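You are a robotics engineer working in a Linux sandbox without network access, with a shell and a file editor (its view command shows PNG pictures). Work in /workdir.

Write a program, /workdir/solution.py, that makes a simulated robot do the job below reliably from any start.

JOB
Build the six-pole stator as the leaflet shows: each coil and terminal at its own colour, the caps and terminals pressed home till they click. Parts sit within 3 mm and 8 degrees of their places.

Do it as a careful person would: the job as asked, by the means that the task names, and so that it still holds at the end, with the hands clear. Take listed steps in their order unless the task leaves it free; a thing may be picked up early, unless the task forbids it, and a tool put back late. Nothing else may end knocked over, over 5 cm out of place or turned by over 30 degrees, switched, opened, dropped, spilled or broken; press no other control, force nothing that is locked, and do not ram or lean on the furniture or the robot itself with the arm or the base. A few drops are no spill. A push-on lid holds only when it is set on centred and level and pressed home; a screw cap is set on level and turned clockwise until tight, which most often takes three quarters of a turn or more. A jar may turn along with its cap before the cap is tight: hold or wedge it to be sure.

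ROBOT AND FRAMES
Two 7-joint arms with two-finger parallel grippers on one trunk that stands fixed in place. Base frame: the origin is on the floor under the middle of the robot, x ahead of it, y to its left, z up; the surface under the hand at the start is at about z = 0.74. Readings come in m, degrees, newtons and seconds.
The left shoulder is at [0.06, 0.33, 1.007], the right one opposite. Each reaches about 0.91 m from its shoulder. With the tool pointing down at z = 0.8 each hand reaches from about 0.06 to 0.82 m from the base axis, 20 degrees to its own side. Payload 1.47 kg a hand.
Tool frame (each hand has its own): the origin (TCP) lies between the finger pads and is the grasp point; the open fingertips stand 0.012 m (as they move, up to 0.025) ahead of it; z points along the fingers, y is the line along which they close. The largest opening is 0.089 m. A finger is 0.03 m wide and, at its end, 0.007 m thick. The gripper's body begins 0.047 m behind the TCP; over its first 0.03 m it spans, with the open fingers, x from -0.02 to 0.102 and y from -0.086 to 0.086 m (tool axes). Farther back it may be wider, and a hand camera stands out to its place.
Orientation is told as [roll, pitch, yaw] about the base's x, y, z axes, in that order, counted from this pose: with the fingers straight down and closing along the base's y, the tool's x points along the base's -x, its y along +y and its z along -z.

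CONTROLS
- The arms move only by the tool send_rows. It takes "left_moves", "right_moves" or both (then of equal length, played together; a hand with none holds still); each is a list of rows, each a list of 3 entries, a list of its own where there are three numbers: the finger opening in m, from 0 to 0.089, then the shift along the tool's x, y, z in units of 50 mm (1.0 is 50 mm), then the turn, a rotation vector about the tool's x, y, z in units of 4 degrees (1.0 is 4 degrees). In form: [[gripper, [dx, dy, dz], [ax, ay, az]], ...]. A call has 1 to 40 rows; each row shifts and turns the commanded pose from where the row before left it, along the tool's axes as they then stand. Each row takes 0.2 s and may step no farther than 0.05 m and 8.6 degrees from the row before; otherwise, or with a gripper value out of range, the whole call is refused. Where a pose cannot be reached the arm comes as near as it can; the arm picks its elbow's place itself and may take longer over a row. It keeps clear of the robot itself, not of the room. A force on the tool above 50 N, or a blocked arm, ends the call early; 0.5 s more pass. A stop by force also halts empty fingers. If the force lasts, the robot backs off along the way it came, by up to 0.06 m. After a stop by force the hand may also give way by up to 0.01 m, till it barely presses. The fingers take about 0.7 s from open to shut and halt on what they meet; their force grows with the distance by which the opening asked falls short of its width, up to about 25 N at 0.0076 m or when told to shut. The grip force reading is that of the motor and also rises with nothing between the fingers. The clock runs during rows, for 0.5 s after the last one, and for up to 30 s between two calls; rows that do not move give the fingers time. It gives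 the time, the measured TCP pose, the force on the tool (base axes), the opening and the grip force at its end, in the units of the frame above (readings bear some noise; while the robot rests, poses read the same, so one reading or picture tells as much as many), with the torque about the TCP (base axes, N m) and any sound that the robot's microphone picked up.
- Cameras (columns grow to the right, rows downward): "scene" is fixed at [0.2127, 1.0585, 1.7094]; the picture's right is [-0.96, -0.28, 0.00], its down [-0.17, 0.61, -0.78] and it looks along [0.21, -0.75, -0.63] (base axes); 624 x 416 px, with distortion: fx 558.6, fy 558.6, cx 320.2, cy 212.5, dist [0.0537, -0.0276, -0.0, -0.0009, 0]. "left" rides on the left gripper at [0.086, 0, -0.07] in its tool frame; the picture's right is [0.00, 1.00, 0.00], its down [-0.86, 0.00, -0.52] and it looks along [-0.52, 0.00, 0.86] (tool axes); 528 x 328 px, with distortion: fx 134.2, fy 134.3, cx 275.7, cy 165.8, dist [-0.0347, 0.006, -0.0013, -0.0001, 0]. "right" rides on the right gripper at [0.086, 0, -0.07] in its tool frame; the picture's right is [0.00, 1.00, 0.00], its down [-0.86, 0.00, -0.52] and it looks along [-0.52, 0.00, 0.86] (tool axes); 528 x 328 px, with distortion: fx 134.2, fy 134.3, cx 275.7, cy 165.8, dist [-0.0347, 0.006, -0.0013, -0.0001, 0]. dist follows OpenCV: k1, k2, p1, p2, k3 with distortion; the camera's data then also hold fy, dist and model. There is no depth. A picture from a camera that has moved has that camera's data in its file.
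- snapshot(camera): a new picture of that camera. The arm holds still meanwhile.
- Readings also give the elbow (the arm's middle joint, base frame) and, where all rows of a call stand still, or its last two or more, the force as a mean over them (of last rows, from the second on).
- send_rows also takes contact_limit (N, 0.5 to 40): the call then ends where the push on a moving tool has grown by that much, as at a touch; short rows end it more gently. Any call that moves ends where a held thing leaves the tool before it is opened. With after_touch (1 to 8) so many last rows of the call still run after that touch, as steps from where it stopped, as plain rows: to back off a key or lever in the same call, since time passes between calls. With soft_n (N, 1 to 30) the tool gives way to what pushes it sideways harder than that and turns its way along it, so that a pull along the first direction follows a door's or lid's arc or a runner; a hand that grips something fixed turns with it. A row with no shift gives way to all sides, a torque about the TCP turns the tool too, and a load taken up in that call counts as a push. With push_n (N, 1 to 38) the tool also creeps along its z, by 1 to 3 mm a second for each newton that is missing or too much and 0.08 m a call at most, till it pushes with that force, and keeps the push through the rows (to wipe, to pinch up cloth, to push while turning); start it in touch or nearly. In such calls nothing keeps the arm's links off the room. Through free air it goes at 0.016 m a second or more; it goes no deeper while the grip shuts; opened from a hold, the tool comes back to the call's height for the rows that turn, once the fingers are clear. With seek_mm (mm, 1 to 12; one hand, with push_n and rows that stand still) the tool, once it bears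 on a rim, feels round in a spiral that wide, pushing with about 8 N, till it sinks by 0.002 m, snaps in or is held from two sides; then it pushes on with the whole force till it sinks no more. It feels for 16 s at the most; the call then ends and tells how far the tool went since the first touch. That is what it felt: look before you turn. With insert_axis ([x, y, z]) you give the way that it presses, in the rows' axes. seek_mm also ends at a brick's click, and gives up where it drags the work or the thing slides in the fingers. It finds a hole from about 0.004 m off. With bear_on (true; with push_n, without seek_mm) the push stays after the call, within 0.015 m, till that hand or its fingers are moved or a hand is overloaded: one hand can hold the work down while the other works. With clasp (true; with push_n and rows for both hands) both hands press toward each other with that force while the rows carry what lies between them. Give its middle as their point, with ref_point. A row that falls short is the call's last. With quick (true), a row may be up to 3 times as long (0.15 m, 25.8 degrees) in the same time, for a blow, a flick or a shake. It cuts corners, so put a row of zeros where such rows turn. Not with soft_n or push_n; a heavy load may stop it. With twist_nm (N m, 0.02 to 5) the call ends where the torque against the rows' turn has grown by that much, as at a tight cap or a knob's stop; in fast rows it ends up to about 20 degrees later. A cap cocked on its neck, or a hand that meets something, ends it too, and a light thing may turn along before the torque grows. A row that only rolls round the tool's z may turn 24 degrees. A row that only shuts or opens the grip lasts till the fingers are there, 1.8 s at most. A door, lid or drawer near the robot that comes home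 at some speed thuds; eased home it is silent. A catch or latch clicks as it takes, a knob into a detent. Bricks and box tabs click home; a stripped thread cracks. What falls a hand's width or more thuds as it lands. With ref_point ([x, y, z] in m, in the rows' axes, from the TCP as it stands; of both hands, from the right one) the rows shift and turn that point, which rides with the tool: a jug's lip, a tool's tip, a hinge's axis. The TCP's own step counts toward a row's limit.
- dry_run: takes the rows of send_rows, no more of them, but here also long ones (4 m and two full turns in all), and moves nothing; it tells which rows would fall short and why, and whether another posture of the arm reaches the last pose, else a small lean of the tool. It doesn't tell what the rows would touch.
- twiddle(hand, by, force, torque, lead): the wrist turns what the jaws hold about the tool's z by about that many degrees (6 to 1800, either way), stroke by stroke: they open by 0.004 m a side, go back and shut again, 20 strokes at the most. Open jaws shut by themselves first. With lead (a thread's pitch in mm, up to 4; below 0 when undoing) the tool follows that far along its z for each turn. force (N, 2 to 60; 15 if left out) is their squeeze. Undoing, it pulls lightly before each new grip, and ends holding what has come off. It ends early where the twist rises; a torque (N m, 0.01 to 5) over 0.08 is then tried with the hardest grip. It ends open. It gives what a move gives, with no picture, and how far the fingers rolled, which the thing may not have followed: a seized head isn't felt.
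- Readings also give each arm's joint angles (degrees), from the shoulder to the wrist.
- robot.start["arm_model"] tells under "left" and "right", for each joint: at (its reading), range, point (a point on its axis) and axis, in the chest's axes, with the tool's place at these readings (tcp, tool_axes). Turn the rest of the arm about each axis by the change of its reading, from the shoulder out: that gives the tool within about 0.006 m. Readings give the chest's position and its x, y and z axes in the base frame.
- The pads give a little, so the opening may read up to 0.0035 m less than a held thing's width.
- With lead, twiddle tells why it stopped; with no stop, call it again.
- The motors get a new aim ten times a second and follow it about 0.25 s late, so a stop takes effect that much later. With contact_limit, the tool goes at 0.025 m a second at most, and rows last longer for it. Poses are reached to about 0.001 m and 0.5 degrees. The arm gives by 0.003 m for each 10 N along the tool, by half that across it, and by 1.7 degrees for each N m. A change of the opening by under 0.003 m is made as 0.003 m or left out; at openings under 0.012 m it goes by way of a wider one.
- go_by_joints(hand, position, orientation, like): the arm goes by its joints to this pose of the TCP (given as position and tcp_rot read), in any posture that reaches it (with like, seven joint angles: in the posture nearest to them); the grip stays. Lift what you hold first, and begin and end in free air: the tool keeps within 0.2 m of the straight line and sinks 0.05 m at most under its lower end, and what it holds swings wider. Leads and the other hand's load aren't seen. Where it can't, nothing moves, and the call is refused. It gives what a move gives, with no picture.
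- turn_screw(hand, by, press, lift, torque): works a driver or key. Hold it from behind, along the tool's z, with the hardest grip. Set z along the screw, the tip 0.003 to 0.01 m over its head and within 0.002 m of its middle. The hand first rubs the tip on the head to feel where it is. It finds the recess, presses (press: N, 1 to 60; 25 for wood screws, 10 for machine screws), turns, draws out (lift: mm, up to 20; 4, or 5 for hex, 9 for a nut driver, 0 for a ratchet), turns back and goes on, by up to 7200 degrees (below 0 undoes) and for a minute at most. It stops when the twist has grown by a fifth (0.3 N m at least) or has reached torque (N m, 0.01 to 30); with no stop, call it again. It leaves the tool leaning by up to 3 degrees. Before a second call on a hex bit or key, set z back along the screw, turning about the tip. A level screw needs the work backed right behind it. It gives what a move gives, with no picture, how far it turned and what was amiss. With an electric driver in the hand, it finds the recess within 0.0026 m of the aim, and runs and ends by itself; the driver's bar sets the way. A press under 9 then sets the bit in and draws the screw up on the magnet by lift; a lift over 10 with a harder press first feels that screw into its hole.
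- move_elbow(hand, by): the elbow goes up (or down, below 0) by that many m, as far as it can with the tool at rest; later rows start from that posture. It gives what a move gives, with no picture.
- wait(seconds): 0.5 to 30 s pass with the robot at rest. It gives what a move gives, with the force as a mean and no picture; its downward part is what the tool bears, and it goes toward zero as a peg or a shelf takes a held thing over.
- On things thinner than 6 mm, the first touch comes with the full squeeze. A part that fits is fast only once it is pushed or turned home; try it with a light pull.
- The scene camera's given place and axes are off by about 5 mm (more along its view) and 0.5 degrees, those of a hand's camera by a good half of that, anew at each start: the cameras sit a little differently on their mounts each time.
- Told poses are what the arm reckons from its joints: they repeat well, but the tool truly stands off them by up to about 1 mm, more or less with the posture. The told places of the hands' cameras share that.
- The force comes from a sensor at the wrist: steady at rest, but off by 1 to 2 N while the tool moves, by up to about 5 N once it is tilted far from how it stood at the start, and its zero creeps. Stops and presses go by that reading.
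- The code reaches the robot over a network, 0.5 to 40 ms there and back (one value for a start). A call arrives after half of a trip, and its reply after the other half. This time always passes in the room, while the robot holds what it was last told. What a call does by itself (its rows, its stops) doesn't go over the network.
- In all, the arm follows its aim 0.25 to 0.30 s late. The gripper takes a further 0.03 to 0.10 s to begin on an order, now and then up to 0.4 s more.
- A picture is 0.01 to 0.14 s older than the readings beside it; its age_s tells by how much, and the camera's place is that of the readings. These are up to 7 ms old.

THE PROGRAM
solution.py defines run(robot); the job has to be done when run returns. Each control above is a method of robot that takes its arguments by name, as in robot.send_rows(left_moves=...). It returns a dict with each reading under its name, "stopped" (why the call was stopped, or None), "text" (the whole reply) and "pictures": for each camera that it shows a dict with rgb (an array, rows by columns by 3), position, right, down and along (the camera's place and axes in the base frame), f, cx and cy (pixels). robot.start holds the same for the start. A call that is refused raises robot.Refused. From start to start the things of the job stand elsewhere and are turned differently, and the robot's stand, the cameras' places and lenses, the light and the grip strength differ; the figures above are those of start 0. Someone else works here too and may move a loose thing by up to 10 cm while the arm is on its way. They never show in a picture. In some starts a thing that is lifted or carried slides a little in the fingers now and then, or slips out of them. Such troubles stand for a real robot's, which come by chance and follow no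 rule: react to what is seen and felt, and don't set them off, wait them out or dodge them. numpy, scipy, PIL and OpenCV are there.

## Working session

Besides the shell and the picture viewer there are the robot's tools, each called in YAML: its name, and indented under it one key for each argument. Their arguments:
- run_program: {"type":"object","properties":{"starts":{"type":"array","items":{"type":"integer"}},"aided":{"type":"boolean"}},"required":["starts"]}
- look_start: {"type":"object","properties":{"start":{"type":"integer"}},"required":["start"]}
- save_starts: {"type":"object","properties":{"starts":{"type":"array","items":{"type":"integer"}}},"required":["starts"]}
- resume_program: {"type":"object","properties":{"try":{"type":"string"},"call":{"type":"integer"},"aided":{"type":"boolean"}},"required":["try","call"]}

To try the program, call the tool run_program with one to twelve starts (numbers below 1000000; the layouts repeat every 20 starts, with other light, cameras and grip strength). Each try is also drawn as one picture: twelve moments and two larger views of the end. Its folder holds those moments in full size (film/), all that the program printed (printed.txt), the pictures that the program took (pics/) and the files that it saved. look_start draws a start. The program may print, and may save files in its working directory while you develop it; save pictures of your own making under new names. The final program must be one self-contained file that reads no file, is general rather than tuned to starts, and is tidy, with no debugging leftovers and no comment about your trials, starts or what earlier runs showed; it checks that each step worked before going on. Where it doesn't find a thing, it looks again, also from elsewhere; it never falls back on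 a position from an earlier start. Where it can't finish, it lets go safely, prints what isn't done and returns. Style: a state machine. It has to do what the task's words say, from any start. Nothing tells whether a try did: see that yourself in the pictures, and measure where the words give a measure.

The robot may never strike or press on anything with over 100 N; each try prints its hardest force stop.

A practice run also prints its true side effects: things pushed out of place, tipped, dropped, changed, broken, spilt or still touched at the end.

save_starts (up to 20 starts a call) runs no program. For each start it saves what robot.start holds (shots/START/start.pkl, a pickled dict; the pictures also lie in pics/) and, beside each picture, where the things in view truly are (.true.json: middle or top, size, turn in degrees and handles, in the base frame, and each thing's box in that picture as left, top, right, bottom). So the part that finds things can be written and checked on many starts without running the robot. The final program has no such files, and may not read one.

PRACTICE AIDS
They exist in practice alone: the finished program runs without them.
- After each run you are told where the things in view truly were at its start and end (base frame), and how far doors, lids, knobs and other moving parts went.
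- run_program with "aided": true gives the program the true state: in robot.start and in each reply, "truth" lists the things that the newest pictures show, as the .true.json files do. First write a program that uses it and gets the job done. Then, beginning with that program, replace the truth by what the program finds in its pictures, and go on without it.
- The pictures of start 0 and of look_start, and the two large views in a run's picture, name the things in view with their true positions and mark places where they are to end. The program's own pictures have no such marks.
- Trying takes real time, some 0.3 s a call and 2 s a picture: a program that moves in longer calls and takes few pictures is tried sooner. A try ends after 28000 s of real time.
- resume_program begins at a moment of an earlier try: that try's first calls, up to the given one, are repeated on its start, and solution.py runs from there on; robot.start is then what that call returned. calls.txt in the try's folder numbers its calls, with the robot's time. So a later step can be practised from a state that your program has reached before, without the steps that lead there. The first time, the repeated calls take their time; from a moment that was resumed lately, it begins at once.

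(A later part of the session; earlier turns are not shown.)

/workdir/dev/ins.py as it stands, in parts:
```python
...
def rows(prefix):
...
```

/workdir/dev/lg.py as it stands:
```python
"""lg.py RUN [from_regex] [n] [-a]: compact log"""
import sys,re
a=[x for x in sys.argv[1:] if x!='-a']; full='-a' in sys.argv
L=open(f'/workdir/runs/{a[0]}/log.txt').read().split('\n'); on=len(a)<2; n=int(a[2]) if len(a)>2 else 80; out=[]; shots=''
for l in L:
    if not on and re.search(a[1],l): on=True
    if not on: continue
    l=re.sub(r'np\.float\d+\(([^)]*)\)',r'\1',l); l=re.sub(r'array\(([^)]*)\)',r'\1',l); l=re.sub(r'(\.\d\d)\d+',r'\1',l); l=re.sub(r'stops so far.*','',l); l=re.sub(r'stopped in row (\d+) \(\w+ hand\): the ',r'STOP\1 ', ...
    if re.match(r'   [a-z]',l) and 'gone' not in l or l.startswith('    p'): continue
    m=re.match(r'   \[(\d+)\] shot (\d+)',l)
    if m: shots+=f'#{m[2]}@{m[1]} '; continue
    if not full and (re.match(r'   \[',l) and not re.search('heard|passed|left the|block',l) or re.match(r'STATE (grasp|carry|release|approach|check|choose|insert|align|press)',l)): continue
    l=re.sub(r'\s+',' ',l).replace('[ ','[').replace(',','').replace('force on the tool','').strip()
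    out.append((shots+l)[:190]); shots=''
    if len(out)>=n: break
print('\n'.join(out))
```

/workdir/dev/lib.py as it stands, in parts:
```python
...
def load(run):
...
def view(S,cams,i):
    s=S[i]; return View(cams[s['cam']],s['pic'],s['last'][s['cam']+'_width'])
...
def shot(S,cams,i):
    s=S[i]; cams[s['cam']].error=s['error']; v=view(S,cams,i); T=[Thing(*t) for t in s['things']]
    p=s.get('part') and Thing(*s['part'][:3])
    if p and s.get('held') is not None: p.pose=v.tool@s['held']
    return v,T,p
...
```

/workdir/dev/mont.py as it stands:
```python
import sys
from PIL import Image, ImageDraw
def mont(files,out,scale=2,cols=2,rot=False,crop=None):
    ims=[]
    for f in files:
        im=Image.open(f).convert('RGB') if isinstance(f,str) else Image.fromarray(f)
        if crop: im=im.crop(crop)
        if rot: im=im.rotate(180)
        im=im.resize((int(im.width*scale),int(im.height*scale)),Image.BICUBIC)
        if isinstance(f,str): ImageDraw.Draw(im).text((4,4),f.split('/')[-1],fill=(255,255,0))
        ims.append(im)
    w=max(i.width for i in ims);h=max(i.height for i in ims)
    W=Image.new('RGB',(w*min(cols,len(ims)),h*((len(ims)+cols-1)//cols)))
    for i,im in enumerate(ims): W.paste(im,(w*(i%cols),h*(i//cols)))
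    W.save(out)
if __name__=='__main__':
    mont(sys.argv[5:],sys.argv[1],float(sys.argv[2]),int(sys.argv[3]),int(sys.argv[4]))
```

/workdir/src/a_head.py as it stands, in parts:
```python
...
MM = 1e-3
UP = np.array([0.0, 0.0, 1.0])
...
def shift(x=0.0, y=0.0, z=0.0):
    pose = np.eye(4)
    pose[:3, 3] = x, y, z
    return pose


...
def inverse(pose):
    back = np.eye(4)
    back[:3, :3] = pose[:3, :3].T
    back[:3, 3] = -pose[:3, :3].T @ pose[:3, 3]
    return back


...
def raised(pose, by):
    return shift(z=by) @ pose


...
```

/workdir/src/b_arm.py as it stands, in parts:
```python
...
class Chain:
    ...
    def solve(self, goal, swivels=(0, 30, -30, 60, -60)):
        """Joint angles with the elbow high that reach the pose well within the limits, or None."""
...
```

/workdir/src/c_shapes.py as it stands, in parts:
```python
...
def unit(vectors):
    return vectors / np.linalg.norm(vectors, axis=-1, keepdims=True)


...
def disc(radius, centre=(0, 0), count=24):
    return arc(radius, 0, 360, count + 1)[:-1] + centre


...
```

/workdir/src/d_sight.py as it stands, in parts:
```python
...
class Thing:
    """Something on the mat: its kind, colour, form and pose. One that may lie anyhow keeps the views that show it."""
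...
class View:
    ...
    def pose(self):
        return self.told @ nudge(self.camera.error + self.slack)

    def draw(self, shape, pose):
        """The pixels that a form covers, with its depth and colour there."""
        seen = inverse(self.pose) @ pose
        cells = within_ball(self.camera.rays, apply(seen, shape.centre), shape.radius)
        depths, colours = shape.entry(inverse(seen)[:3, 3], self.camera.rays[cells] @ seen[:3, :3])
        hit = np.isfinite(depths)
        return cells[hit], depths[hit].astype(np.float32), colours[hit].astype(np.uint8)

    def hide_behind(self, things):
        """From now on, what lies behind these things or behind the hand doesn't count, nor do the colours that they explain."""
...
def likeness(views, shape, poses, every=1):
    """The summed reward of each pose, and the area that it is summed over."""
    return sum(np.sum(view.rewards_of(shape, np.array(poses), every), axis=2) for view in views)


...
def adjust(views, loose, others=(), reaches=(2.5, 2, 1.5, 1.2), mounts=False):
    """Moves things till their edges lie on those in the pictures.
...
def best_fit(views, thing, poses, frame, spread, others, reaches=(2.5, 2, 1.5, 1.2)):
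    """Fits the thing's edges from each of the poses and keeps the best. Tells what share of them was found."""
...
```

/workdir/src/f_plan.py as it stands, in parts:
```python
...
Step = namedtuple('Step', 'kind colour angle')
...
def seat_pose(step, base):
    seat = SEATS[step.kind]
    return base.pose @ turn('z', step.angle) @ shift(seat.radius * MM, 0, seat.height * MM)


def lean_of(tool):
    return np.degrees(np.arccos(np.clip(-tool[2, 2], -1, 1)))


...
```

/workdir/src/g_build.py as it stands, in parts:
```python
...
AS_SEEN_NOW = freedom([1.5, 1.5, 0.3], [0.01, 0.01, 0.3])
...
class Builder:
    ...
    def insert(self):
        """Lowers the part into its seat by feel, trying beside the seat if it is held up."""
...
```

```bash
cd /workdir; sed -n 30,80p dev/lib.py; cat > /tmp/t41.py <<'EOF'
exec(open('/workdir/dev/lib.py').read())
def log(*a): pass
for run in sorted(glob.glob('/workdir/runs/020_*'))+['/workdir/runs/019_start129','/workdir/runs/019_start130','/workdir/runs/019_start124']:
    run=os.path.basename(run); S,cams=load(run)
    for i,s in enumerate(S):
        if s['tag']=='align' and s['part'][0]=='terminal':
            cams[s['cam']].error=s['error']; v=view(S,cams,i); T=[Thing(*t) for t in s['things']]; part=Thing(*s['part'][:2],v.tool@s['held'])
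            ring=[t for t in T if t.kind=='ring'][0]; h=[t for t in T if t.kind=='housing'][0]; r0=ring.pose; h0=h.pose
            across=unit(v.tool[:3,1]*(1,1,0)); W=np.array([np.cross(UP,across),across]); step=Step(*s['part'][5]); s0=seat_pose(step,ring)
            def off(): return W@(seat_pose(step,ring)-s0)[:3,3]*1e3
            a=adjust([v],[(ring,ring.pose,AS_SEEN_NOW)],T+[part])[0]; o1=off(); ring.pose=r0
            t0=time.time(); b=best_fit([v],ring,[r0@shift(*w) for w in [(0,0),*disc(2.2*MM,count=6)]],r0,AS_SEEN_NOW,T+[part]); o2=off(); ring.pose=r0
            c=adjust([v],[(h,h.pose,AS_SEEN_NOW)],T+[part])[0]; ring.pose=h.pose@inverse(h0)@r0; o3=off()
            d=adjust([v],[(ring,ring.pose,AS_SEEN_NOW)],T+[part],(1.5,1.2))[0]; o4=off()
            print(run[-3:],s['part'][1][:3],s['cam'][0],round(lean_of(v.tool)),'now',o1.round(1),round(a,2),'multi',o2.round(1),round(b,2),'housing',o3.round(1),round(c,2),'then',o4.round(1),round(d,2),'ring-h',(inverse(h0)@r0)[:2,3].round(4)*1e3)
EOF
python3 /tmp/t41.py | sed 's/  */ /g'
```

```text
        elif 'ring' in n: T.append(Thing('ring','',P@turn('z',90)))
        elif 'cap' in n: T.append(Thing('cap','',P))
        elif 'terminal' in n and t['size'][2]<0.02: T.append(Thing('terminal',col,P@shift(z=0.007)@turn('y',-90)@shift(z=-0.0185)))
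    return T
def overlay(v,things,scale=3,crop=None,mask=True):
    im=cv2.resize(v.rgb.astype(np.uint8),None,fx=scale,fy=scale,interpolation=cv2.INTER_CUBIC)
    if mask:
        m=cv2.resize(v.covered.reshape(v.rgb.shape[:2]).astype(np.uint8),None,fx=scale,fy=scale,interpolation=cv2.INTER_NEAREST)
        im[(m>0)&(cv2.erode(m,np.ones((3,3)))==0)]=(0,255,255)
    for t in things:
        v.hide_behind([o for o in things if o is not t])
        if hasattr(t.shape,'edge_points'):
            p,miss,r,w=v.edges(t,1.5); uv=v.camera.pixels(p)
        else:
            h=t.shape.hulls[0]; n=len(h)//2; pr=[(i,(i+1)%n) for i in range(n)]+[(i,i+n) for i in range(n)]
            uv=v.camera.pixels(apply(inverse(v.pose)@t.pose,np.concatenate([np.linspace(h[a],h[b],60) for a,b in pr]))); w=np.ones(len(uv)); miss=0*w
        for q,ww,m in zip(uv,w,miss):
            x,y=((q+0.5)*scale-0.5).round().astype(int)
            im[max(y,0):y+1+(scale>3),max(x,0):x+1+(scale>3)]=(0,255,0) if ww>0.1 and abs(m)<0.5 else (255,0,255)
    if crop is not None:
        c=v.camera.pixels(apply(inverse(v.pose),crop[0])); r=crop[1]
        im=cv2.getRectSubPix(im,(2*r*scale,2*r*scale),tuple(float(a) for a in ((c+0.5)*scale).round()))
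    return im[::-1,::-1].copy()
def fmt(t):
    p=t.pose; tilt=np.degrees(np.arccos(np.clip(p[2,2],-1,1)))
    return f'{str(t):16s} {p[0,3]*1e3:7.1f} {p[1,3]*1e3:7.1f} {p[2,3]*1e3-740:5.1f} yaw {heading(p[:3,0]) if tilt<45 else heading(-p[:3,2]):6.1f} tilt {tilt:5.1f}'
def log(*a): pass
def shot(S,cams,i):
    s=S[i]; cams[s['cam']].error=s['error']; v=view(S,cams,i); T=[Thing(*t) for t in s['things']]
    p=s.get('part') and Thing(*s['part'][:3])
    if p and s.get('held') is not None: p.pose=v.tool@s['held']
    return v,T,p
def bright(im,g=.6): return (255*(im/255.)**g).astype(np.uint8)
132 red r 45 now [-0.5 1.2] 0.29 multi [-1.4 1.4] 0.32 housing [-0.2 -0. ] 0.56 then [-0.3 1. ] 0.29 ring-h [ 0.2 -0.1]
132 gre r 30 now [0.3 0.4] 0.52 multi [0. 0.5] 0.53 housing [-0.3 -0.2] 0.66 then [0.4 0.4] 0.52 ring-h [ 0.2 -0.1]
132 yel r 30 now [ 0.2 -0.2] 0.43 multi [ 0.2 -0.2] 0.43 housing [-0.2 0.2] 0.71 then [ 0.3 -0.1] 0.42 ring-h [ 0.2 -0.1]
133 red r 45 now [0.7 1.1] 0.61 multi [1. 1.] 0.61 housing [0.1 0.2] 0.77 then [1.2 0.9] 0.62 ring-h [ 0.1 -1.2]
133 gre r 30 now [1.3 0.1] 0.75 multi [1.5 0. ] 0.76 housing [-0.1 0.1] 0.79 then [1.6 0. ] 0.76 ring-h [ 0.1 -1.2]
133 yel r 30 now [ 1.4 -0.1] 0.74 multi [ 1.5 -0.1] 0.74 housing [-0.2 0.4] 0.85 then [ 1.7 -0.1] 0.75 ring-h [ 0.1 -1.2]
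134 red r 30 now [-0.5 1. ] 0.72 multi [-0.6 1. ] 0.72 housing [0.2 0.4] 0.75 then [-0.5 1. ] 0.72 ring-h [-1.1 -0.6]
134 gre r 30 now [0.8 0.1] 0.74 multi [0.7 0.1] 0.75 housing [0.9 0.3] 0.78 then [0.9 0.1] 0.74 ring-h [-1.1 -0.6]
134 yel r 30 now [1.4 0.5] 0.89 multi [1.4 0.5] 0.89 housing [0.3 0.6] 0.7 then [1.4 0.5] 0.9 ring-h [-1.1 -0.6]
135 red r 30 now [ 0.6 -0.5] 0.7 multi [ 0.6 -0.6] 0.7 housing [-0.3 -0.8] 0.57 then [ 0.5 -0.6] 0.7 ring-h [ 0.5 -0.6]
135 gre r 30 now [ 1.4 -0.1] 0.78 multi [ 1.4 -0.1] 0.78 housing [-0.6 -1. ] 0.51 then [ 1.4 -0.1] 0.77 ring-h [ 0.5 -0.6]
135 yel r 30 now [ 1.8 -0.6] 0.54 multi [ 1.4 -0.4] 0.54 housing [-0.4 -0. ] 0.67 then [ 1.3 -0.3] 0.53 ring-h [ 0.5 -0.6]
136 red r 30 now [ 1.1 -0.2] 0.81 multi [ 1. -0.2] 0.82 housing [-0.1 -0.2] 0.74 then [ 1.1 -0.2] 0.82 ring-h [0.1 0.5]
136 gre r 30 now [ 1. -0.2] 0.86 multi [ 0.9 -0.2] 0.87 housing [ 0.2 -0.2] 0.84 then [ 1. -0.2] 0.87 ring-h [0.1 0.5]
136 yel r 45 now [ 1. -1.6] 0.55 multi [ 0.6 -1.6] 0.56 housing [-0.2 -0.5] 0.88 then [ 1.1 -1.6] 0.56 ring-h [0.1 0.5]
137 red r 30 now [0.3 1.2] 0.69 multi [0.3 1.2] 0.69 housing [ 0.1 -0.3] 0.6 then [0.3 1.1] 0.65 ring-h [-1. -1.8]
137 gre l 30 now [ 1.1 -0.7] 0.79 multi [ 1.1 -0.7] 0.79 housing [-0.2 -1.8] 0.78 then [-1.2 -1.2] 0.52 ring-h [-1. -1.8]
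137 yel l 30 now [ 1.9 -0.4] 0.74 multi [ 1.9 -0.4] 0.74 housing [-1.2 -1.6] 0.83 then [-0.3 -1.4] 0.54 ring-h [-1. -1.8]
138 red r 30 now [-2.5 -0.2] 0.73 multi [ 1.3 -1.4] 0.84 housing [-0.5 -0.6] 0.74 then [ 1.4 -1.4] 0.85 ring-h [1.2 1.7]
138 red r 30 now [1.8 0.5] 0.79 multi [1.8 0.5] 0.79 housing [-0.2 0. ] 0.8 then [-0.3 0.6] 0.52 ring-h [1.2 1.7]
138 gre r 30 now [-1.1 -1.2] 0.73 multi [ 1.9 -2. ] 0.89 housing [-0.3 -0.3] 0.74 then [-0.2 -0. ] 0.57 ring-h [1.2 1.7]
138 yel l 30 now [ 0.8 -1.6] 0.49 multi [ 0.8 -1.6] 0.49 housing [0.6 1.3] 0.74 then [1.1 1.2] 0.35 ring-h [1.2 1.7]
139 red r 30 now [ 0.8 -0. ] 0.77 multi [ 0.8 -0. ] 0.77 housing [ 0. -0.2] 0.69 then [ 0.8 -0. ] 0.77 ring-h [0.5 0.2]
139 gre l 30 now [-3. -0.6] 0.63 multi [ 0.5 -1.5] 0.78 housing [-1.3 -1.1] 0.68 then [ 0.4 -1.5] 0.77 ring-h [0.5 0.2]
139 yel l 30 now [-0.6 -0.5] 0.58 multi [-0.7 -0.5] 0.59 housing [-1.9 -0.1] 0.78 then [-0.7 -0.5] 0.56 ring-h [0.5 0.2]
143 red r 30 now [0.6 0.2] 0.81 multi [0.5 0.2] 0.81 housing [-0.1 0.1] 0.67 then [0.6 0.1] 0.8 ring-h [ 0.4 -0.2]
143 gre r 30 now [ 1.3 -0.3] 0.82 multi [ 1.3 -0.3] 0.82 housing [-0. 0.] 0.59 then [ 1.3 -0.3] 0.82 ring-h [ 0.4 -0.2]
143 yel r 30 now [ 0.5 -0.6] 0.68 multi [ 0.4 -0.6] 0.68 housing [-0. 0.3] 0.74 then [ 0.7 -0.6] 0.68 ring-h [ 0.4 -0.2]
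145 red r 30 now [0.8 0.3] 0.84 multi [0.8 0.3] 0.84 housing [ 0.1 -0.1] 0.8 then [0.9 0.3] 0.85 ring-h [ 0.6 -0.3]
145 gre l 45 now [ 2. -0.8] 0.58 multi [ 2.5 -0.9] 0.6 housing [ 0. -1.1] 0.78 then [ 2.5 -0.9] 0.61 ring-h [ 0.6 -0.3]
145 yel r 30 now [1.8 0.1] 0.86 multi [1.8 0.1] 0.86 housing [ 0.1 -0. ] 0.84 then [1.8 0.1] 0.78 ring-h [ 0.6 -0.3]
147 red r 30 now [0.8 0.5] 0.84 multi [0.8 0.5] 0.84 housing [-0.2 -0.2] 0.77 then [0.8 0.4] 0.84 ring-h [0.4 0. ]
147 gre r 30 now [ 1.4 -0.6] 0.76 multi [ 1.5 -0.7] 0.77 housing [-0. -0.1] 0.8 then [ 1.6 -0.7] 0.76 ring-h [0.4 0. ]
147 yel r 30 now [ 0.7 -1.2] 0.75 multi [ 0.8 -1.3] 0.75 housing [-0.2 0. ] 0.81 then [ 1. -1.3] 0.74 ring-h [0.4 0. ]
148 red r 30 now [ 0.6 -0.3] 0.74 multi [ 0.6 -0.2] 0.75 housing [-0.6 -0.4] 0.73 then [ 0.6 -0.3] 0.74 ring-h [ 0. -0.6]
148 gre r 45 now [0.7 0.2] 0.55 multi [0.4 0.2] 0.57 housing [-0.9 -0. ] 0.81 then [1.1 0.2] 0.55 ring-h [ 0. -0.6]
148 yel r 0 now [-0.2 -0.5] 0.96 multi [-0.2 -0.5] 0.96 housing [-0.3 0.6] 0.84 then [-0.2 -0.5] 0.96 ring-h [ 0. -0.6]
129 red r 30 now [-3.4 -0.2] 0.74 multi [ 0.6 -1.5] 0.86 housing [ 0.2 -0.3] 0.76 then [ 0.8 -1.6] 0.77 ring-h [-0.7 1.6]
129 gre l 30 now [ 1.5 -1.1] 0.75 multi [ 1.4 -1.1] 0.75 housing [1. 1.] 0.74 then [1.4 1.7] 0.61 ring-h [-0.7 1.6]
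129 yel r 30 now [-0. -0.5] 0.57 multi [-0.1 1.9] 0.9 housing [-0. 0.5] 0.75 then [-0.1 1.9] 0.91 ring-h [-0.7 1.6]
130 red r 30 now [1.9 1.3] 0.69 multi [1.9 1.3] 0.69 housing [ 0.2 -0.1] 0.76 then [1.9 1.3] 0.69 ring-h [ 1. -1.5]
130 gre r 30 now [2.1 0.9] 0.73 multi [2. 0.9] 0.74 housing [ 0.5 -0.2] 0.72 then [1.6 0.7] 0.46 ring-h [ 1. -1.5]
130 yel r 30 now [2.2 0.3] 0.49 multi [3.2 0.3] 0.64 housing [-0.3 -0.2] 0.72 then [0.7 0.2] 0.46 ring-h [ 1. -1.5]
124 red r 0 now [ 0. -0.1] 0.95 multi [ 0. -0.1] 0.95 housing [-0. 0.3] 0.93 then [ 0. -0.1] 0.95 ring-h [0.7 0.3]
124 gre r 30 now [ 1.7 -1. ] 0.68 multi [ 1.8 -1. ] 0.69 housing [-0. 0.1] 0.8 then [ 1.8 -1. ] 0.68 ring-h [0.7 0.3]
124 yel r 30 now [ 1.5 -1.3] 0.73 multi [ 1.5 -1.3] 0.73 housing [-0.1 -0.1] 0.79 then [ 1.6 -1.3] 0.73 ring-h [0.7 0.3]
```

```bash
cd /workdir; cat > /tmp/t40.py <<'EOF'
import sys; sys.path.insert(0,'/workdir/dev')
from ins import *
from scipy.spatial.transform import Rotation as Ro
np.set_printoptions(precision=2)
R=[r for p in ('016','019','020') for r in rows(p)]
for kind,lean in (('coil',0),('wedge',0),('cap',0),('terminal',0),('terminal',1)):
    X=[]
    for r in R:
        if kind in r['name'] and len(r['pecks'])<19 and r['held'] and (abs(r['pick'][1])>20)==lean and r['base'] and (kind!='terminal' or len(r['pecks'])<8):
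            k=r['pecks'][-1]
            y=Ro.from_euler('xyz',r['goal'],degrees=True).as_matrix()[:2,1]; across=y/np.linalg.norm(y); along=np.array([-across[1],across[0]])
            X.append([*r['held'],along@r['base'][:2],across@r['base'][:2],k[0]+along@k[2:4],k[1]+across@k[2:4]])
    X=np.array(X)
    for name,cols,t in (('along',(0,2,4,6),8),('across',(1,3,5,7),9)):
        A=np.c_[X[:,cols],np.ones(len(X))]; c=np.linalg.solve(A.T@A+np.eye(5)*0.3,A.T@X[:,t]); res=X[:,t]-A@c
        print(kind,lean,len(X),name,'coef',c,'se',res.std()*np.sqrt(np.diag(np.linalg.inv(A.T@A+np.eye(5)*0.3))),'sd %.2f -> %.2f'%(X[:,t].std(),res.std()),'means',X[:,cols].mean(0))
EOF
python3 /tmp/t40.py
```

```text
coil 0 173 along coef [ 0.3   0.03 -0.04 -0.21 -0.4 ] se [0.04 0.11 0.13 0.05 0.06] sd 0.70 -> 0.57 means [-0.52 -0.22  0.14 -0.1 ]
coil 0 173 across coef [ 0.65  0.21  0.14 -0.28 -0.06] se [0.05 0.07 0.07 0.03 0.03] sd 0.63 -> 0.37 means [0.   0.03 0.09 0.18]
wedge 0 161 along coef [ 0.2   0.1  -0.47 -0.19 -0.22] se [0.04 0.08 0.17 0.04 0.07] sd 0.53 -> 0.46 means [-0.72 -0.19 -0.3  -0.13]
wedge 0 161 across coef [ 0.22  0.71 -0.04 -0.16 -0.03] se [0.05 0.2  0.09 0.03 0.03] sd 0.44 -> 0.38 means [-0.07  0.04  0.02 -0.02]
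cap 0 77 along coef [ 0.27 -0.06  0.34 -0.42 -0.55] se [0.08 0.15 0.76 0.21 0.08] sd 0.59 -> 0.54 means [-0.52  0.04  0.02 -0.11]
cap 0 77 across coef [ 0.86  0.   -0.12 -0.27 -0.12] se [0.09 0.67 0.6  0.14 0.05] sd 0.55 -> 0.37 means [0.2  0.   0.   0.18]
terminal 0 6 along coef [ 0.61 -0.26 -0.21 -0.18 -0.19] se [0.66 0.66 0.84 0.69 0.38] sd 0.55 -> 0.48 means [-0.38 -0.3   0.   -0.19]
terminal 0 6 across coef [ 0.4   0.02 -0.13  0.15  0.1 ] se [0.26 0.7  0.71 0.4  0.19] sd 0.49 -> 0.39 means [ 0.42  0.   -0.02  0.01]
terminal 1 67 along coef [ 0.2   0.02 -0.29 -0.21 -0.28] se [0.08 0.12 0.67 0.06 0.08] sd 0.50 -> 0.44 means [-0.36 -0.29 -0.02  0.83]
terminal 1 67 across coef [ 0.31 -0.19 -0.26 -0.16  0.06] se [0.05 0.22 0.36 0.07 0.05] sd 0.47 -> 0.36 means [-0.12 -0.1   0.03 -0.12]
```

```bash
cd /workdir; cat /tmp/v.py | head -30; python3 dev/lg.py 020_start145 'plan cap.*angle=-112' 60 -a | cut -c1-170
```

```text
"""v.py RUN i j k [-s scale] [-r radius]: overlays"""
exec(open('/workdir/dev/lib.py').read())
a=sys.argv[1:]; opt=lambda k,d:(float(a[a.index(k)+1]) if k in a else d)
S,cams=load(a[0]); idx=[int(x) for x in itertools.takewhile(str.isdigit,a[1:])]; ims=[]; sc=int(opt('-s',3)); r=int(opt('-r',80))
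for i in idx:
    v,T,p=shot(S,cams,i); T=[t for t in T if p is None or np.linalg.norm(t.centre-p.centre)>1e-4]
    c=np.array([opt('-x',0),opt('-y',0),opt('-z',780)])*MM if '-x' in a else p.centre
    show=[] if '-n' in a else [t for t in T if t.kind!='leaflet' and np.linalg.norm(t.centre-c)<0.15]+([p] if '-p' not in a else [])
    ims.append(bright(overlay(v,show,sc,(c,r),False),.75))
n=int(opt('-c',4))
while len(ims)%n and len(ims)>n: ims.append(ims[0]*0)
cv2.imwrite('/tmp/a.png',np.vstack([np.hstack(ims[k:k+n]) for k in range(0,len(ims),n)])[...,::-1])
plan cap 736.4 -181.1 0.1 yaw -35.0 tilt 0.0 right Step(kind='cap' colour='' angle=-112) cost 1.4 pick [0. -15. 85.] goal [442.2 -50.4 824. ] [-0. -15. -112.1]
STATE approach ('cap' -112)
[551] send r t969 n28 [735.9 -186.3 865.4] [0.2 -14.9 85.2] F [-0.2 1.0 -1.7] w 28.9
[552] send r t970 n2 [735.8 -186.1 866.9] [-0.3 -15.1 84.8] F [-0.7 0.7 -1.3] w 28.9
#94@553 [554] send r t973 n11 [736. -185.8 812. ] [-0.3 -15.1 84.8] F [-0.4 0.6 -1.1] w 28.9
#95@555 refined [(1.64 0.85)]
seen cap 735.9 -180.5 0.1 yaw -43.2 tilt 0.0 0.84 (0.76 335.10) [0.8 8.2]
STATE grasp ('cap' -112)
[556] send r t974 n3 [736.5 -181.2 798.9] [-0.4 -15.1 84.8] F [-0.5 0.6 -1.2] w 28.9
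[557] send r t975 n2 [735. -182.1 797.3] [0.2 -14.9 85.2] F [-0.3 0.7 -1.0] w 28.9
[558] send r t977 n7 [735.3 -175.4 772.8] [0.1 -14.9 85.2] F [-0.2 0.7 -1.4] w 28.9
[559] send r t978 n2 [735. -175.7 771.9] [0.2 -14.9 85.2] F [-0.2 0.6 -1.6] w 28.9
[560] send r t979 n3 [735. -175.8 771.9] [0.2 -14.9 85.2] F [-0.2 0.6 -1.4] w 14.8
#96@561 held 0.80 (0.09 285.33) ([-1.6 0.2 -0.4] [-0.  0.1 0.1])
[562] send r t981 n4 [735.6 -175.8 791.6] [0.2 -14.9 85.2] F [-0.7 0.6 -1.6] w 14.8
STATE carry ('cap' -112)
[563] send r t988 n30 [440.4 -54.2 878.3] [-0.2 -14.9 -112.1] F [-0.4 0.5 0.2] w 14.4
[564] send r t988 n2 [440.1 -54.3 870.6] [-0.2 -15.0 -112.1] F [-0.3 0.8 -0.3] w 14.4
[565] send r t989 n2 [441. -54.1 871. ] [-0.2 -15.0 -111.6] F [-0.1 0.9 -0.2] w 14.4
STATE align ('cap' -112)
#97@566 base [0.2 -0.2 0. ] housing 470.9 19.8 0.0 yaw -0.1 tilt 0.0
STATE insert ('cap' -112)
[567] send r t991 n3 [441. -54.2 871. ] [-0.2 -14.9 -111.6] F [-0.2 0.7 -0.3] w 14.4
[568] send r t992 n2 [441.3 -53.5 868.9] [-0.2 -14.9 -111.6] F [0.0 1.2 0.5] w 14.4 STOP2  changed
peck (-0.4 0.0) [0.6 0.6 13.2]
[569] send r t993 n3 [441. -52.7 870.8] [-0.2 -15.0 -111.6] F [-0.3 0.7 0.5] w 14.4
[570] send r t994 n2 [441.9 -51.8 866.3] [-0.2 -14.7 -111.5] F [0.2 3.1 1.5] w 14.4
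[571] send r t996 n8 [441.8 -50.5 861.2] [-0.1 -14.3 -111.5] F [1.5 4.4 0.2] w 14.4 STOP8  changed
peck (0.7 0.0) [0.6 2.6 5.5]
[572] send r t998 n4 [440.6 -55. 870.4] [-0.2 -15.0 -111.5] F [-0.2 1.0 0.1] w 14.4
[573] send r t999 n2 [441.1 -54.2 868.7] [-0.2 -15.0 -111.5] F [-0.1 0.5 0.5] w 14.4 STOP2  changed
peck (-1.5 0.0) [0.8 0.9 13. ]
[574] send r t1000 n3 [440.1 -53.8 871.2] [-0.2 -15.0 -111.5] F [-0.6 0.9 0.2] w 14.4
[575] send r t1001 n2 [440.3 -53.5 868.6] [-0.2 -15.0 -111.5] F [0.0 1.2 0.7] w 14.4 STOP2  changed
peck (-0.4 -0.8) [0.3 0.3 12.9]
[576] send r t1002 n3 [441.8 -54.4 871. ] [-0.2 -15.0 -111.5] F [-0.5 0.9 0.3] w 14.4
[577] send r t1003 n2 [441.9 -54.2 868.6] [-0.2 -15.0 -111.5] F [0.2 0.7 0.9] w 14.4 STOP2  changed
peck (-0.4 0.8) [0.4 0.2 12.9]
[578] send r t1004 n3 [441.2 -52.2 870.9] [-0.2 -15.0 -111.5] F [-0.5 0.5 0.2] w 14.4
[579] send r t1005 n2 [440.4 -52.6 870.7] [0.1 -15.4 -111.6] F [-0.2 0.2 0.2] w 14.4
[580] send r t1006 n2 [440.1 -51.9 868.5] [0.1 -15.3 -111.6] F [0.3 0.8 0.2] w 14.4 STOP2  changed
peck (0.7 -0.8) [-0.3 0.9 12.8]
[581] send r t1007 n3 [441.2 -53.3 870.7] [0.1 -15.4 -111.6] F [-0.5 0.8 0.0] w 14.4
[582] send r t1008 n2 [442.2 -53.1 870.6] [-0.2 -15.0 -111.5] F [-0.3 1.1 -0.2] w 14.4
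[583] send r t1009 n2 [442.6 -52.1 866.9] [-0.1 -14.7 -111.5] F [1.2 3.1 1.7] w 14.4
[584] send r t1012 n8 [442.4 -50.5 861.1] [-0.1 -14.3 -111.3] F [1.1 3.4 0.7] w 14.4 STOP8  changed
peck (0.7 0.8) [0.5 2.9 5.4]
[585] send r t1013 n4 [440.1 -54.6 869.7] [-0.2 -15.0 -111.3] F [0.0 0.5 0.2] w 14.4
[586] send r t1014 n2 [439.8 -54.9 871.1] [-0.2 -15.0 -111.8] F [0.0 0.6 0.1] w 14.4
[587] send r t1015 n2 [439.9 -54.4 868.4] [-0.2 -15.0 -111.8] F [-0.4 1.0 0.7] w 14.4 STOP2  changed
peck (-1.5 -0.8) [0.3 0.4 12.7]
[588] send r t1016 n3 [441.3 -55. 870.7] [-0.2 -15.0 -111.8] F [-0.4 0.8 0.3] w 14.4
[589] send r t1017 n2 [441.4 -55. 868.5] [-0.2 -15.0 -111.8] F [0.0 0.8 0.8] w 14.4 STOP2  changed
peck (-1.5 0.8) [0.3 0.4 12.8]
[590] send r t1018 n3 [442. -52.2 870.7] [-0.2 -15.0 -111.8] F [-0.1 0.7 0.2] w 14.4
[591] send r t1020 n2 [442.2 -51.4 866.4] [-0.2 -14.8 -111.8] F [-0.3 1.8 1.2] w 14.4
[592] send r t1022 n8 [441.8 -49.9 860.3] [0.0 -14.5 -111.7] F [0.5 3.4 0.9] w 14.4 STOP8  changed
peck (1.8 0.0) [0.2 2.1 4.6]
[593] send r t1023 n5 [440. -55.8 870.8] [0.2 -15.0 -111.8] F [-0.3 1.2 0.2] w 14.4
[594] send r t1024 n2 [440.2 -55.9 868.2] [0.2 -15.0 -111.7] F [0.0 0.6 0.7] w 14.4 STOP2  changed
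```

```bash
cd /workdir; python3 /tmp/v.py 020_start145 96 97 -r 40 -s 6; cp /tmp/a.png /tmp/b.png; python3 dev/lg.py 020_start145 'STATE put_back' 30 | cut -c1-170
```

```text
STATE put_back ('cap' -112)
STATE set_down ('cap' None)
plan cap 735.9 -180.7 0.1 yaw -35.0 tilt 0.0 right Step(kind='cap' colour='' angle=-112) cost 1.7 pick [0. -15. 85.] goal [442.2 -50.4 824. ] [0. -15. 7.9]
#98@627 #99@629 refined [(1.82 0.89)]
seen cap 736.0 -187.0 0.1 yaw -34.7 tilt 0.0 0.89 (0.89 355.29) [6.3 0.3]
plan cap 736.0 -187.0 0.1 yaw -35.0 tilt 0.0 right Step(kind='cap' colour='' angle=-112) cost 0.3 pick [0. 0. 55.] goal [442.2 -50.4 824. ] [0. 0. -22.1]
#100@632 #101@634 refined [(1.83 0.84)]
seen cap 736.2 -187.0 0.1 yaw -29.8 tilt 0.0 0.84 (0.95 282.17) [0.2 5.2]
#102@639 held 0.63 (-0.24 198.75) ([-1.3 0.2 -0.4] [-0.  0.1 0. ])
#103@645 base [0.2 0. 0.4] housing 471.0 20.1 0.4 yaw 0.0 tilt 0.0
peck (-0.4 0.0) [0.4 -0.4 4. ]
peck (0.7 0.0) [1. -0.4 0.2]
#104@657 base [0. 0.2 0.1] housing 470.7 20.3 0.1 yaw -0.0 tilt 0.0
check 0.84 (0.77 158.02) [-0.1 -0.1 1.4] [0.3 0.1 0. ]
press 12 [0.9 0.7 -0.2] 0
[662] send r t1132 n10 [443.1 -49.5 862.4] [0.1 -0.5 -30.0] F [-2.1 -1.4 23.1] w 0.0 heard: snap
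press 22 [0.9 0.7 -1.5] 1
STATE note_seated ('cap' -112)
plan red terminal 294.4 -128.6 7.0 yaw -91.7 tilt 90.0 right Step(kind='terminal' colour='red' angle=210) cost 4.9 pick [-0. 60. 88.3] goal [425.5 -6.6 817.3] [-0.1 -30. 
#105@668 #106@670 refined [(1.48 0.74) (1.12 0.59)]
seen red terminal 294.0 -128.0 7.0 yaw -93.3 tilt 90.0 0.73 (0.73 436.92) [0.6 1.6]
#107@676 held 0.53 (0.66 330.48) ([0.  -0.4 0.6] [0.3 -0.  -0.2])
#108@682 base [-0.8 0. -0.1] ring 470.5 19.8 75.2 yaw -0.2 tilt 0.1
peck (-0.4 0.0) [0.1 0.2 0.6]
#109@690 base [-1.1 0.2 -0.2] ring 470.3 20.0 75.0 yaw -0.3 tilt 0.1
check 0.68 (0.41 232.14) [-0.1 0.1 0.9] [-0.1 -0.4 0. ]
[695] send r t1193 n10 [424.7 -6.1 877. ] [0.1 -0.9 0.1] F [-0.6 0.6 11.2] w 0.0 heard: snap
press 12 [0.4 0. -1.9] 1
STATE note_seated ('red terminal' 210)
plan green terminal 363.3 0.1 7.0 yaw -18.2 tilt 90.0 left Step(kind='terminal' colour='green' angle=180) cost 7.3 pick [0. 45. 161.8] goal [418.4 19.9 817.2] [-0.2 -45. 
```

View /tmp/b.png

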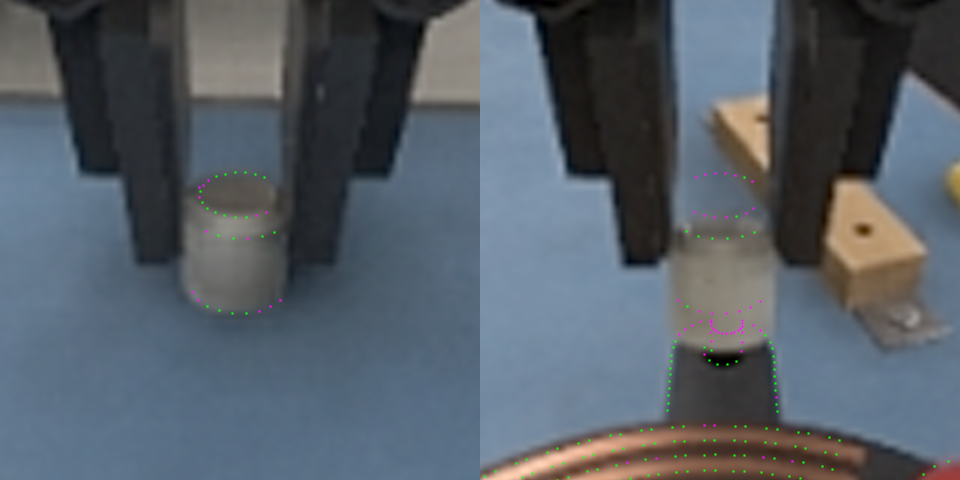

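```bash
cd /workdir; cat > /tmp/t42.py <<'EOF'
exec(open('/workdir/dev/lib.py').read())
out=[]
for run in sorted(glob.glob('/workdir/runs/020_*')+glob.glob('/workdir/runs/019_*')+glob.glob('/workdir/runs/016_*')):
    run=os.path.basename(run); S,cams=load(run)
    for i,s in enumerate(S):
        if s['tag']=='align' and s['part'][0]!='ring':
            j=max(k for k in range(i) if S[k]['tag']=='grasp')
            v0,_,_=shot(S,cams,j); v,T,p=shot(S,cams,i)
            # pixels of the part in the hand
            cells,_,_=v.draw(p.shape,p.pose); m=np.zeros(v.covered.shape,np.uint8); m[cells]=1; m=m.reshape(v.rgb.shape[:2])
            ds=(-2,0,2,4,6,8); v.hide_behind([]); r,a=likeness([v],p.shape,[raised(p.pose,-d*MM) for d in ds]); q=r/(a+8)
            v0.hide_behind([]); p0=v0.tool@s['held']; down=inverse(v.tool)[:3,:3]@-UP
            r0,a0=likeness([v0],p.shape,[v0.tool@shift(*down*d*MM)@s['held'] for d in ds]); q0=r0/(a0+8)
            out.append((run,i,j,p.kind,q,q0,s['last'][s['cam']+'_width']-S[j]['last'][s['cam']+'_width']))
pickle.dump(out,open('/tmp/t42.pkl','wb'))
for kind in ('coil','wedge','cap','terminal'):
    O=[o for o in out if o[3]==kind]; g=np.array([o[4][3:].max()-o[4][1] for o in O]); print(kind,len(O),np.percentile(g,[5,50,90,97]).round(2))
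    for k in np.argsort(-g)[:7]: o=O[k]; print('  ',o[0],o[2],o[1],o[4],o[5],round(o[6]*1e3,1))
EOF
time python3 /tmp/t42.py
```

```text
coil 173 [-0.02  0.01  0.05  0.06]
   019_start128 36 37 [0.62 0.65 0.69 0.71 0.72 0.74] [0.7  0.75 0.76 0.77 0.72 0.69] 0.0
   020_start145 31 32 [0.55 0.59 0.61 0.66 0.67 0.67] [0.57 0.59 0.58 0.56 0.52 0.48] 0.0
   020_start139 51 52 [0.67 0.69 0.7  0.73 0.76 0.74] [0.76 0.8  0.82 0.79 0.74 0.69] 0.0
   020_start134 26 27 [0.61 0.64 0.68 0.71 0.71 0.69] [0.53 0.56 0.58 0.56 0.52 0.47] 0.0
   019_start127 46 47 [0.71 0.77 0.81 0.83 0.8  0.77] [0.53 0.55 0.57 0.57 0.51 0.47] 0.0
   020_start135 51 52 [0.71 0.76 0.82 0.82 0.79 0.76] [0.25 0.3  0.3  0.27 0.22 0.19] 0.0
   016_start67 60 61 [0.73 0.78 0.82 0.84 0.83 0.78] [0.32 0.35 0.37 0.35 0.3  0.26] 0.0
wedge 161 [-0.05 -0.02 -0.    0.01]
   020_start145 51 52 [0.7  0.69 0.71 0.72 0.7  0.69] [0.74 0.76 0.73 0.7  0.68 0.64] 0.0
   019_start120 64 65 [0.85 0.85 0.87 0.87 0.87 0.84] [0.68 0.69 0.67 0.66 0.65 0.64] 0.0
   020_start135 71 72 [0.7  0.7  0.71 0.71 0.7  0.72] [0.75 0.73 0.7  0.64 0.62 0.61] 0.0
   020_start136 76 77 [0.71 0.74 0.77 0.74 0.75 0.72] [0.62 0.63 0.62 0.58 0.57 0.54] 0.0
   020_start138 61 62 [0.86 0.87 0.88 0.88 0.86 0.85] [0.81 0.8  0.8  0.77 0.75 0.68] 0.0
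   019_start122 61 62 [0.83 0.84 0.85 0.85 0.84 0.84] [0.79 0.79 0.77 0.74 0.71 0.66] 0.0
   019_start130 61 62 [0.8  0.81 0.8  0.82 0.82 0.83] [0.71 0.73 0.7  0.68 0.64 0.62] 0.0
cap 79 [-0.18 -0.02  0.04  0.07]
   020_start136 103 104 [ 0.02 -0.12 -0.07  0.09  0.27  0.37] [-0.26 -0.14 -0.12 -0.15 -0.26 -0.29] 0.0
   020_start145 96 97 [-0.1   0.03  0.14  0.27  0.39  0.41] [ 0.05  0.09  0.02 -0.04 -0.11 -0.19] -0.4
   016_start67 135 136 [0.38 0.46 0.56 0.54 0.54 0.55] [0.32 0.38 0.38 0.33 0.28 0.2 ] 0.0
   020_start143 86 87 [-0.28 -0.22 -0.2  -0.17 -0.18 -0.19] [-0.    0.06 -0.03 -0.12 -0.21 -0.28] 0.0
   016_start70 99 100 [0.3  0.37 0.38 0.39 0.36 0.42] [-0.29 -0.25 -0.24 -0.24 -0.24 -0.24] 0.0
   020_start138 86 87 [-0.05 -0.01 -0.    0.02  0.04  0.  ] [-0.29 -0.25 -0.24 -0.25 -0.26 -0.29] 0.0
   020_start138 91 92 [-0.29 -0.24 -0.21 -0.2  -0.2  -0.2 ] [-0.22 -0.19 -0.22 -0.23 -0.24 -0.24] 0.0
terminal 77 [-0.24 -0.14 -0.01  0.04]
   019_start121 101 102 [0.36 0.47 0.52 0.54 0.5  0.49] [0.41 0.52 0.58 0.53 0.47 0.42] -0.3
   019_start123 121 122 [0.12 0.11 0.1  0.17 0.17 0.17] [0.73 0.8  0.76 0.66 0.53 0.37] 0.0
   020_start133 120 121 [0.13 0.21 0.18 0.2  0.26 0.26] [0.8  0.85 0.79 0.69 0.6  0.49] -0.3
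   019_start131 120 121 [0.39 0.41 0.38 0.41 0.38 0.36] [0.8  0.85 0.79 0.72 0.6  0.49] 0.0
   016_start68 111 112 [0.55 0.6  0.64 0.6  0.56 0.57] [0.71 0.8  0.77 0.71 0.68 0.61] 0.0
   016_start68 106 107 [0.1  0.16 0.2  0.15 0.09 0.06] [0.7  0.84 0.82 0.63 0.46 0.33] 0.0
   020_start132 123 124 [0.4  0.42 0.42 0.41 0.41 0.31] [0.86 0.89 0.8  0.66 0.52 0.39] 0.0
real	0m42.359s
user	1m11.620s
sys	0m1.583s
```

```bash
cd /workdir; python3 /tmp/v.py 020_start136 103 104 -r 40 -s 5; python3 dev/lg.py 020_start133 'STATE let_be' 8 | cut -c1-170; grep -B22 'STATE let_be' runs/020_start133/log.txt | cut -c1-180; for s in 135 139 132 148; do grep -B3 -m1 'STATE search' runs/020_start$s/log.txt | cut -c1-150; done
```

```text
STATE let_be ('cap' 112)
STATE search ('cap' 112)
#91@426 #92@428 #93@430 #94@436 found cap 442.9 -366.3 0.0 yaw -4.7 tilt 0.0 0.95
refined [(1.73 0.75) (1.72 0.74) (1.47 0.79) (1.4 0.61) (1.26 0.49) (1.33 0.48) (1.33 0.48) (1.39 0.54) (1.27 0.48) (1.43 0.62) (1.42 0.62)]
added cap 442.9 -366.8 0.0 yaw -8.2 tilt 0.0 0.75
missing [] [248. -620. 940. 552.] [([2.3 0.5 -0.7] [-1.3 5.4 -2.6]) ([0.  2.4 -4.4] [-0.8 2.4 0.7])]
plan cap 442.9 -366.8 0.0 yaw -8.2 tilt 0.0 right Step(kind='cap' colour='' angle=112) cost 0.3 pick [-0. 0. 21.8] goal [441.8 39.6 824. ] [-0. 0. 141.9]
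#95@439 #96@441 refined [(1.79 0.79) (1.79 0.78) (1.54 0.84) (1.43 0.66) (1.4 0.63) (1.37 0.49) (1.33 0.45) (1.39 0.5) (1.39 0.51) (1.4 0.53) (1.34 0.56)]
   [409] send r t764 n10 [546.5 -31.7 862.6] [-0.3, -1.0, 59.8] F [-2.7, -0.6, 21.5] w 0.0  heard: snap
  press 22 [ 0.6 -0.4 -1.1] 1
   [410] send r t766 n9 [542.2 -33.7 886. ] [0.2, 0.3, 59.8] F [-0.2, 0.5, -0.3] w 0.0 
   [411] send r t767 n2 [546.8 -31.5 902.3] [-0.2, -1.1, 59.8] F [-0.4, 0.4, -0.4] w 0.0 
STATE note_seated ('cap', 0)
STATE choose ('cap', 0)
  plan cap                390.2  -350.5   0.0 yaw  -11.8 tilt   0.0 right Step(kind='cap', colour='', angle=112) cost 0.3 pick [-0.   0.  18.2] goal [441.8  39.6 824. ] [ -0.    0.
   cpu 6.7
STATE approach ('cap', 112)
   [412] send r t778 n20 [ 379.9 -353.3  864.8] [0.3, -0.1, 18.3] F [-0.1, 0.9, -0.2] w 28.8 
   [413] send r t779 n2 [ 380.  -354.4  866. ] [-0.1, 0.2, 17.8] F [-0.2, 0.8, -0.2] w 28.8 
   [414] shot 89
   [415] send r t782 n11 [ 380.1 -354.5  810.7] [-0.1, 0.3, 17.8] F [-0.1, 0.5, 0.0] w 28.8 
   [416] shot 90
    refined [(1.84, 0.84)]
  seen cap                392.1  -350.9   0.0 yaw  -24.1 tilt   0.0 0.8446601941747572 (np.float64(0.9656202428123513), np.float64(252.55313530717112)) [ 1.9 12.3]
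STATE grasp ('cap', 112)
   [417] send r t783 n3 [ 382.2 -355.   796.6] [-0.1, 0.3, 17.8] F [-0.2, 0.8, 0.1] w 28.8 
   [418] send r t784 n2 [ 381.8 -353.8  795.5] [-0.1, 0.2, 18.3] F [-0.4, 0.7, -0.1] w 28.8 
   [419] send r t786 n7 [ 382.1 -354.3  769.9] [-0.1, 0.2, 18.3] F [-0.1, 0.5, 0.4] w 28.8 
   [420] send r t787 n1 [ 382.1 -354.3  770.1] [-0.1, 0.2, 18.3] F [0.0, 0.5, 0.2] w 28.8 
   [421] send r t788 n3 [ 382.1 -354.4  770.1] [-0.1, 0.2, 18.3] F [-0.3, 0.5, -0.1] w 0.0 
STATE let_be ('cap', 112)
   [62] send r t176 n2 [597.5  78.4 916.1] [-0.1, 0.3, -29.1] F [-0.6, 0.5, -0.5] w 34.4 
   [63] shot 19
   gone red coil           455.3   196.9   0.0 yaw  157.3 tilt   0.0 -0.03609622928474172 33.273148528396064
STATE search ('yellow coil', 90)
   [89] send l t220 n2 [448.5 224.3 916.9] [-0.3, 0.0, -122.5] F [0.1, 0.1, 0.4] w 33.6 
   [90] shot 24
   gone red coil           506.1   398.7  -0.0 yaw   88.0 tilt   0.0 -0.021734763716272795 132.33572870413676
STATE search ('yellow coil', 90)
   [573] shot 108
    refined [(-0.02, 0.31), (-0.17, 0.21)]
  seen green terminal     307.7    96.5   7.0 yaw   61.0 tilt  90.0 0.31004366812227074 (np.float64(-0.3290810766462445), np.float64(434.0096450424903
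STATE search ('green terminal', 180)
   [492] shot 100
    refined [(0.02, 0.34), (-0.09, 0.32)]
  seen red terminal       232.0  -246.8   7.0 yaw  135.5 tilt  90.0 0.3427230046948357 (np.float64(-0.32480048071331635), np.float64(386.0834861315829
STATE search ('red terminal', 210)
```

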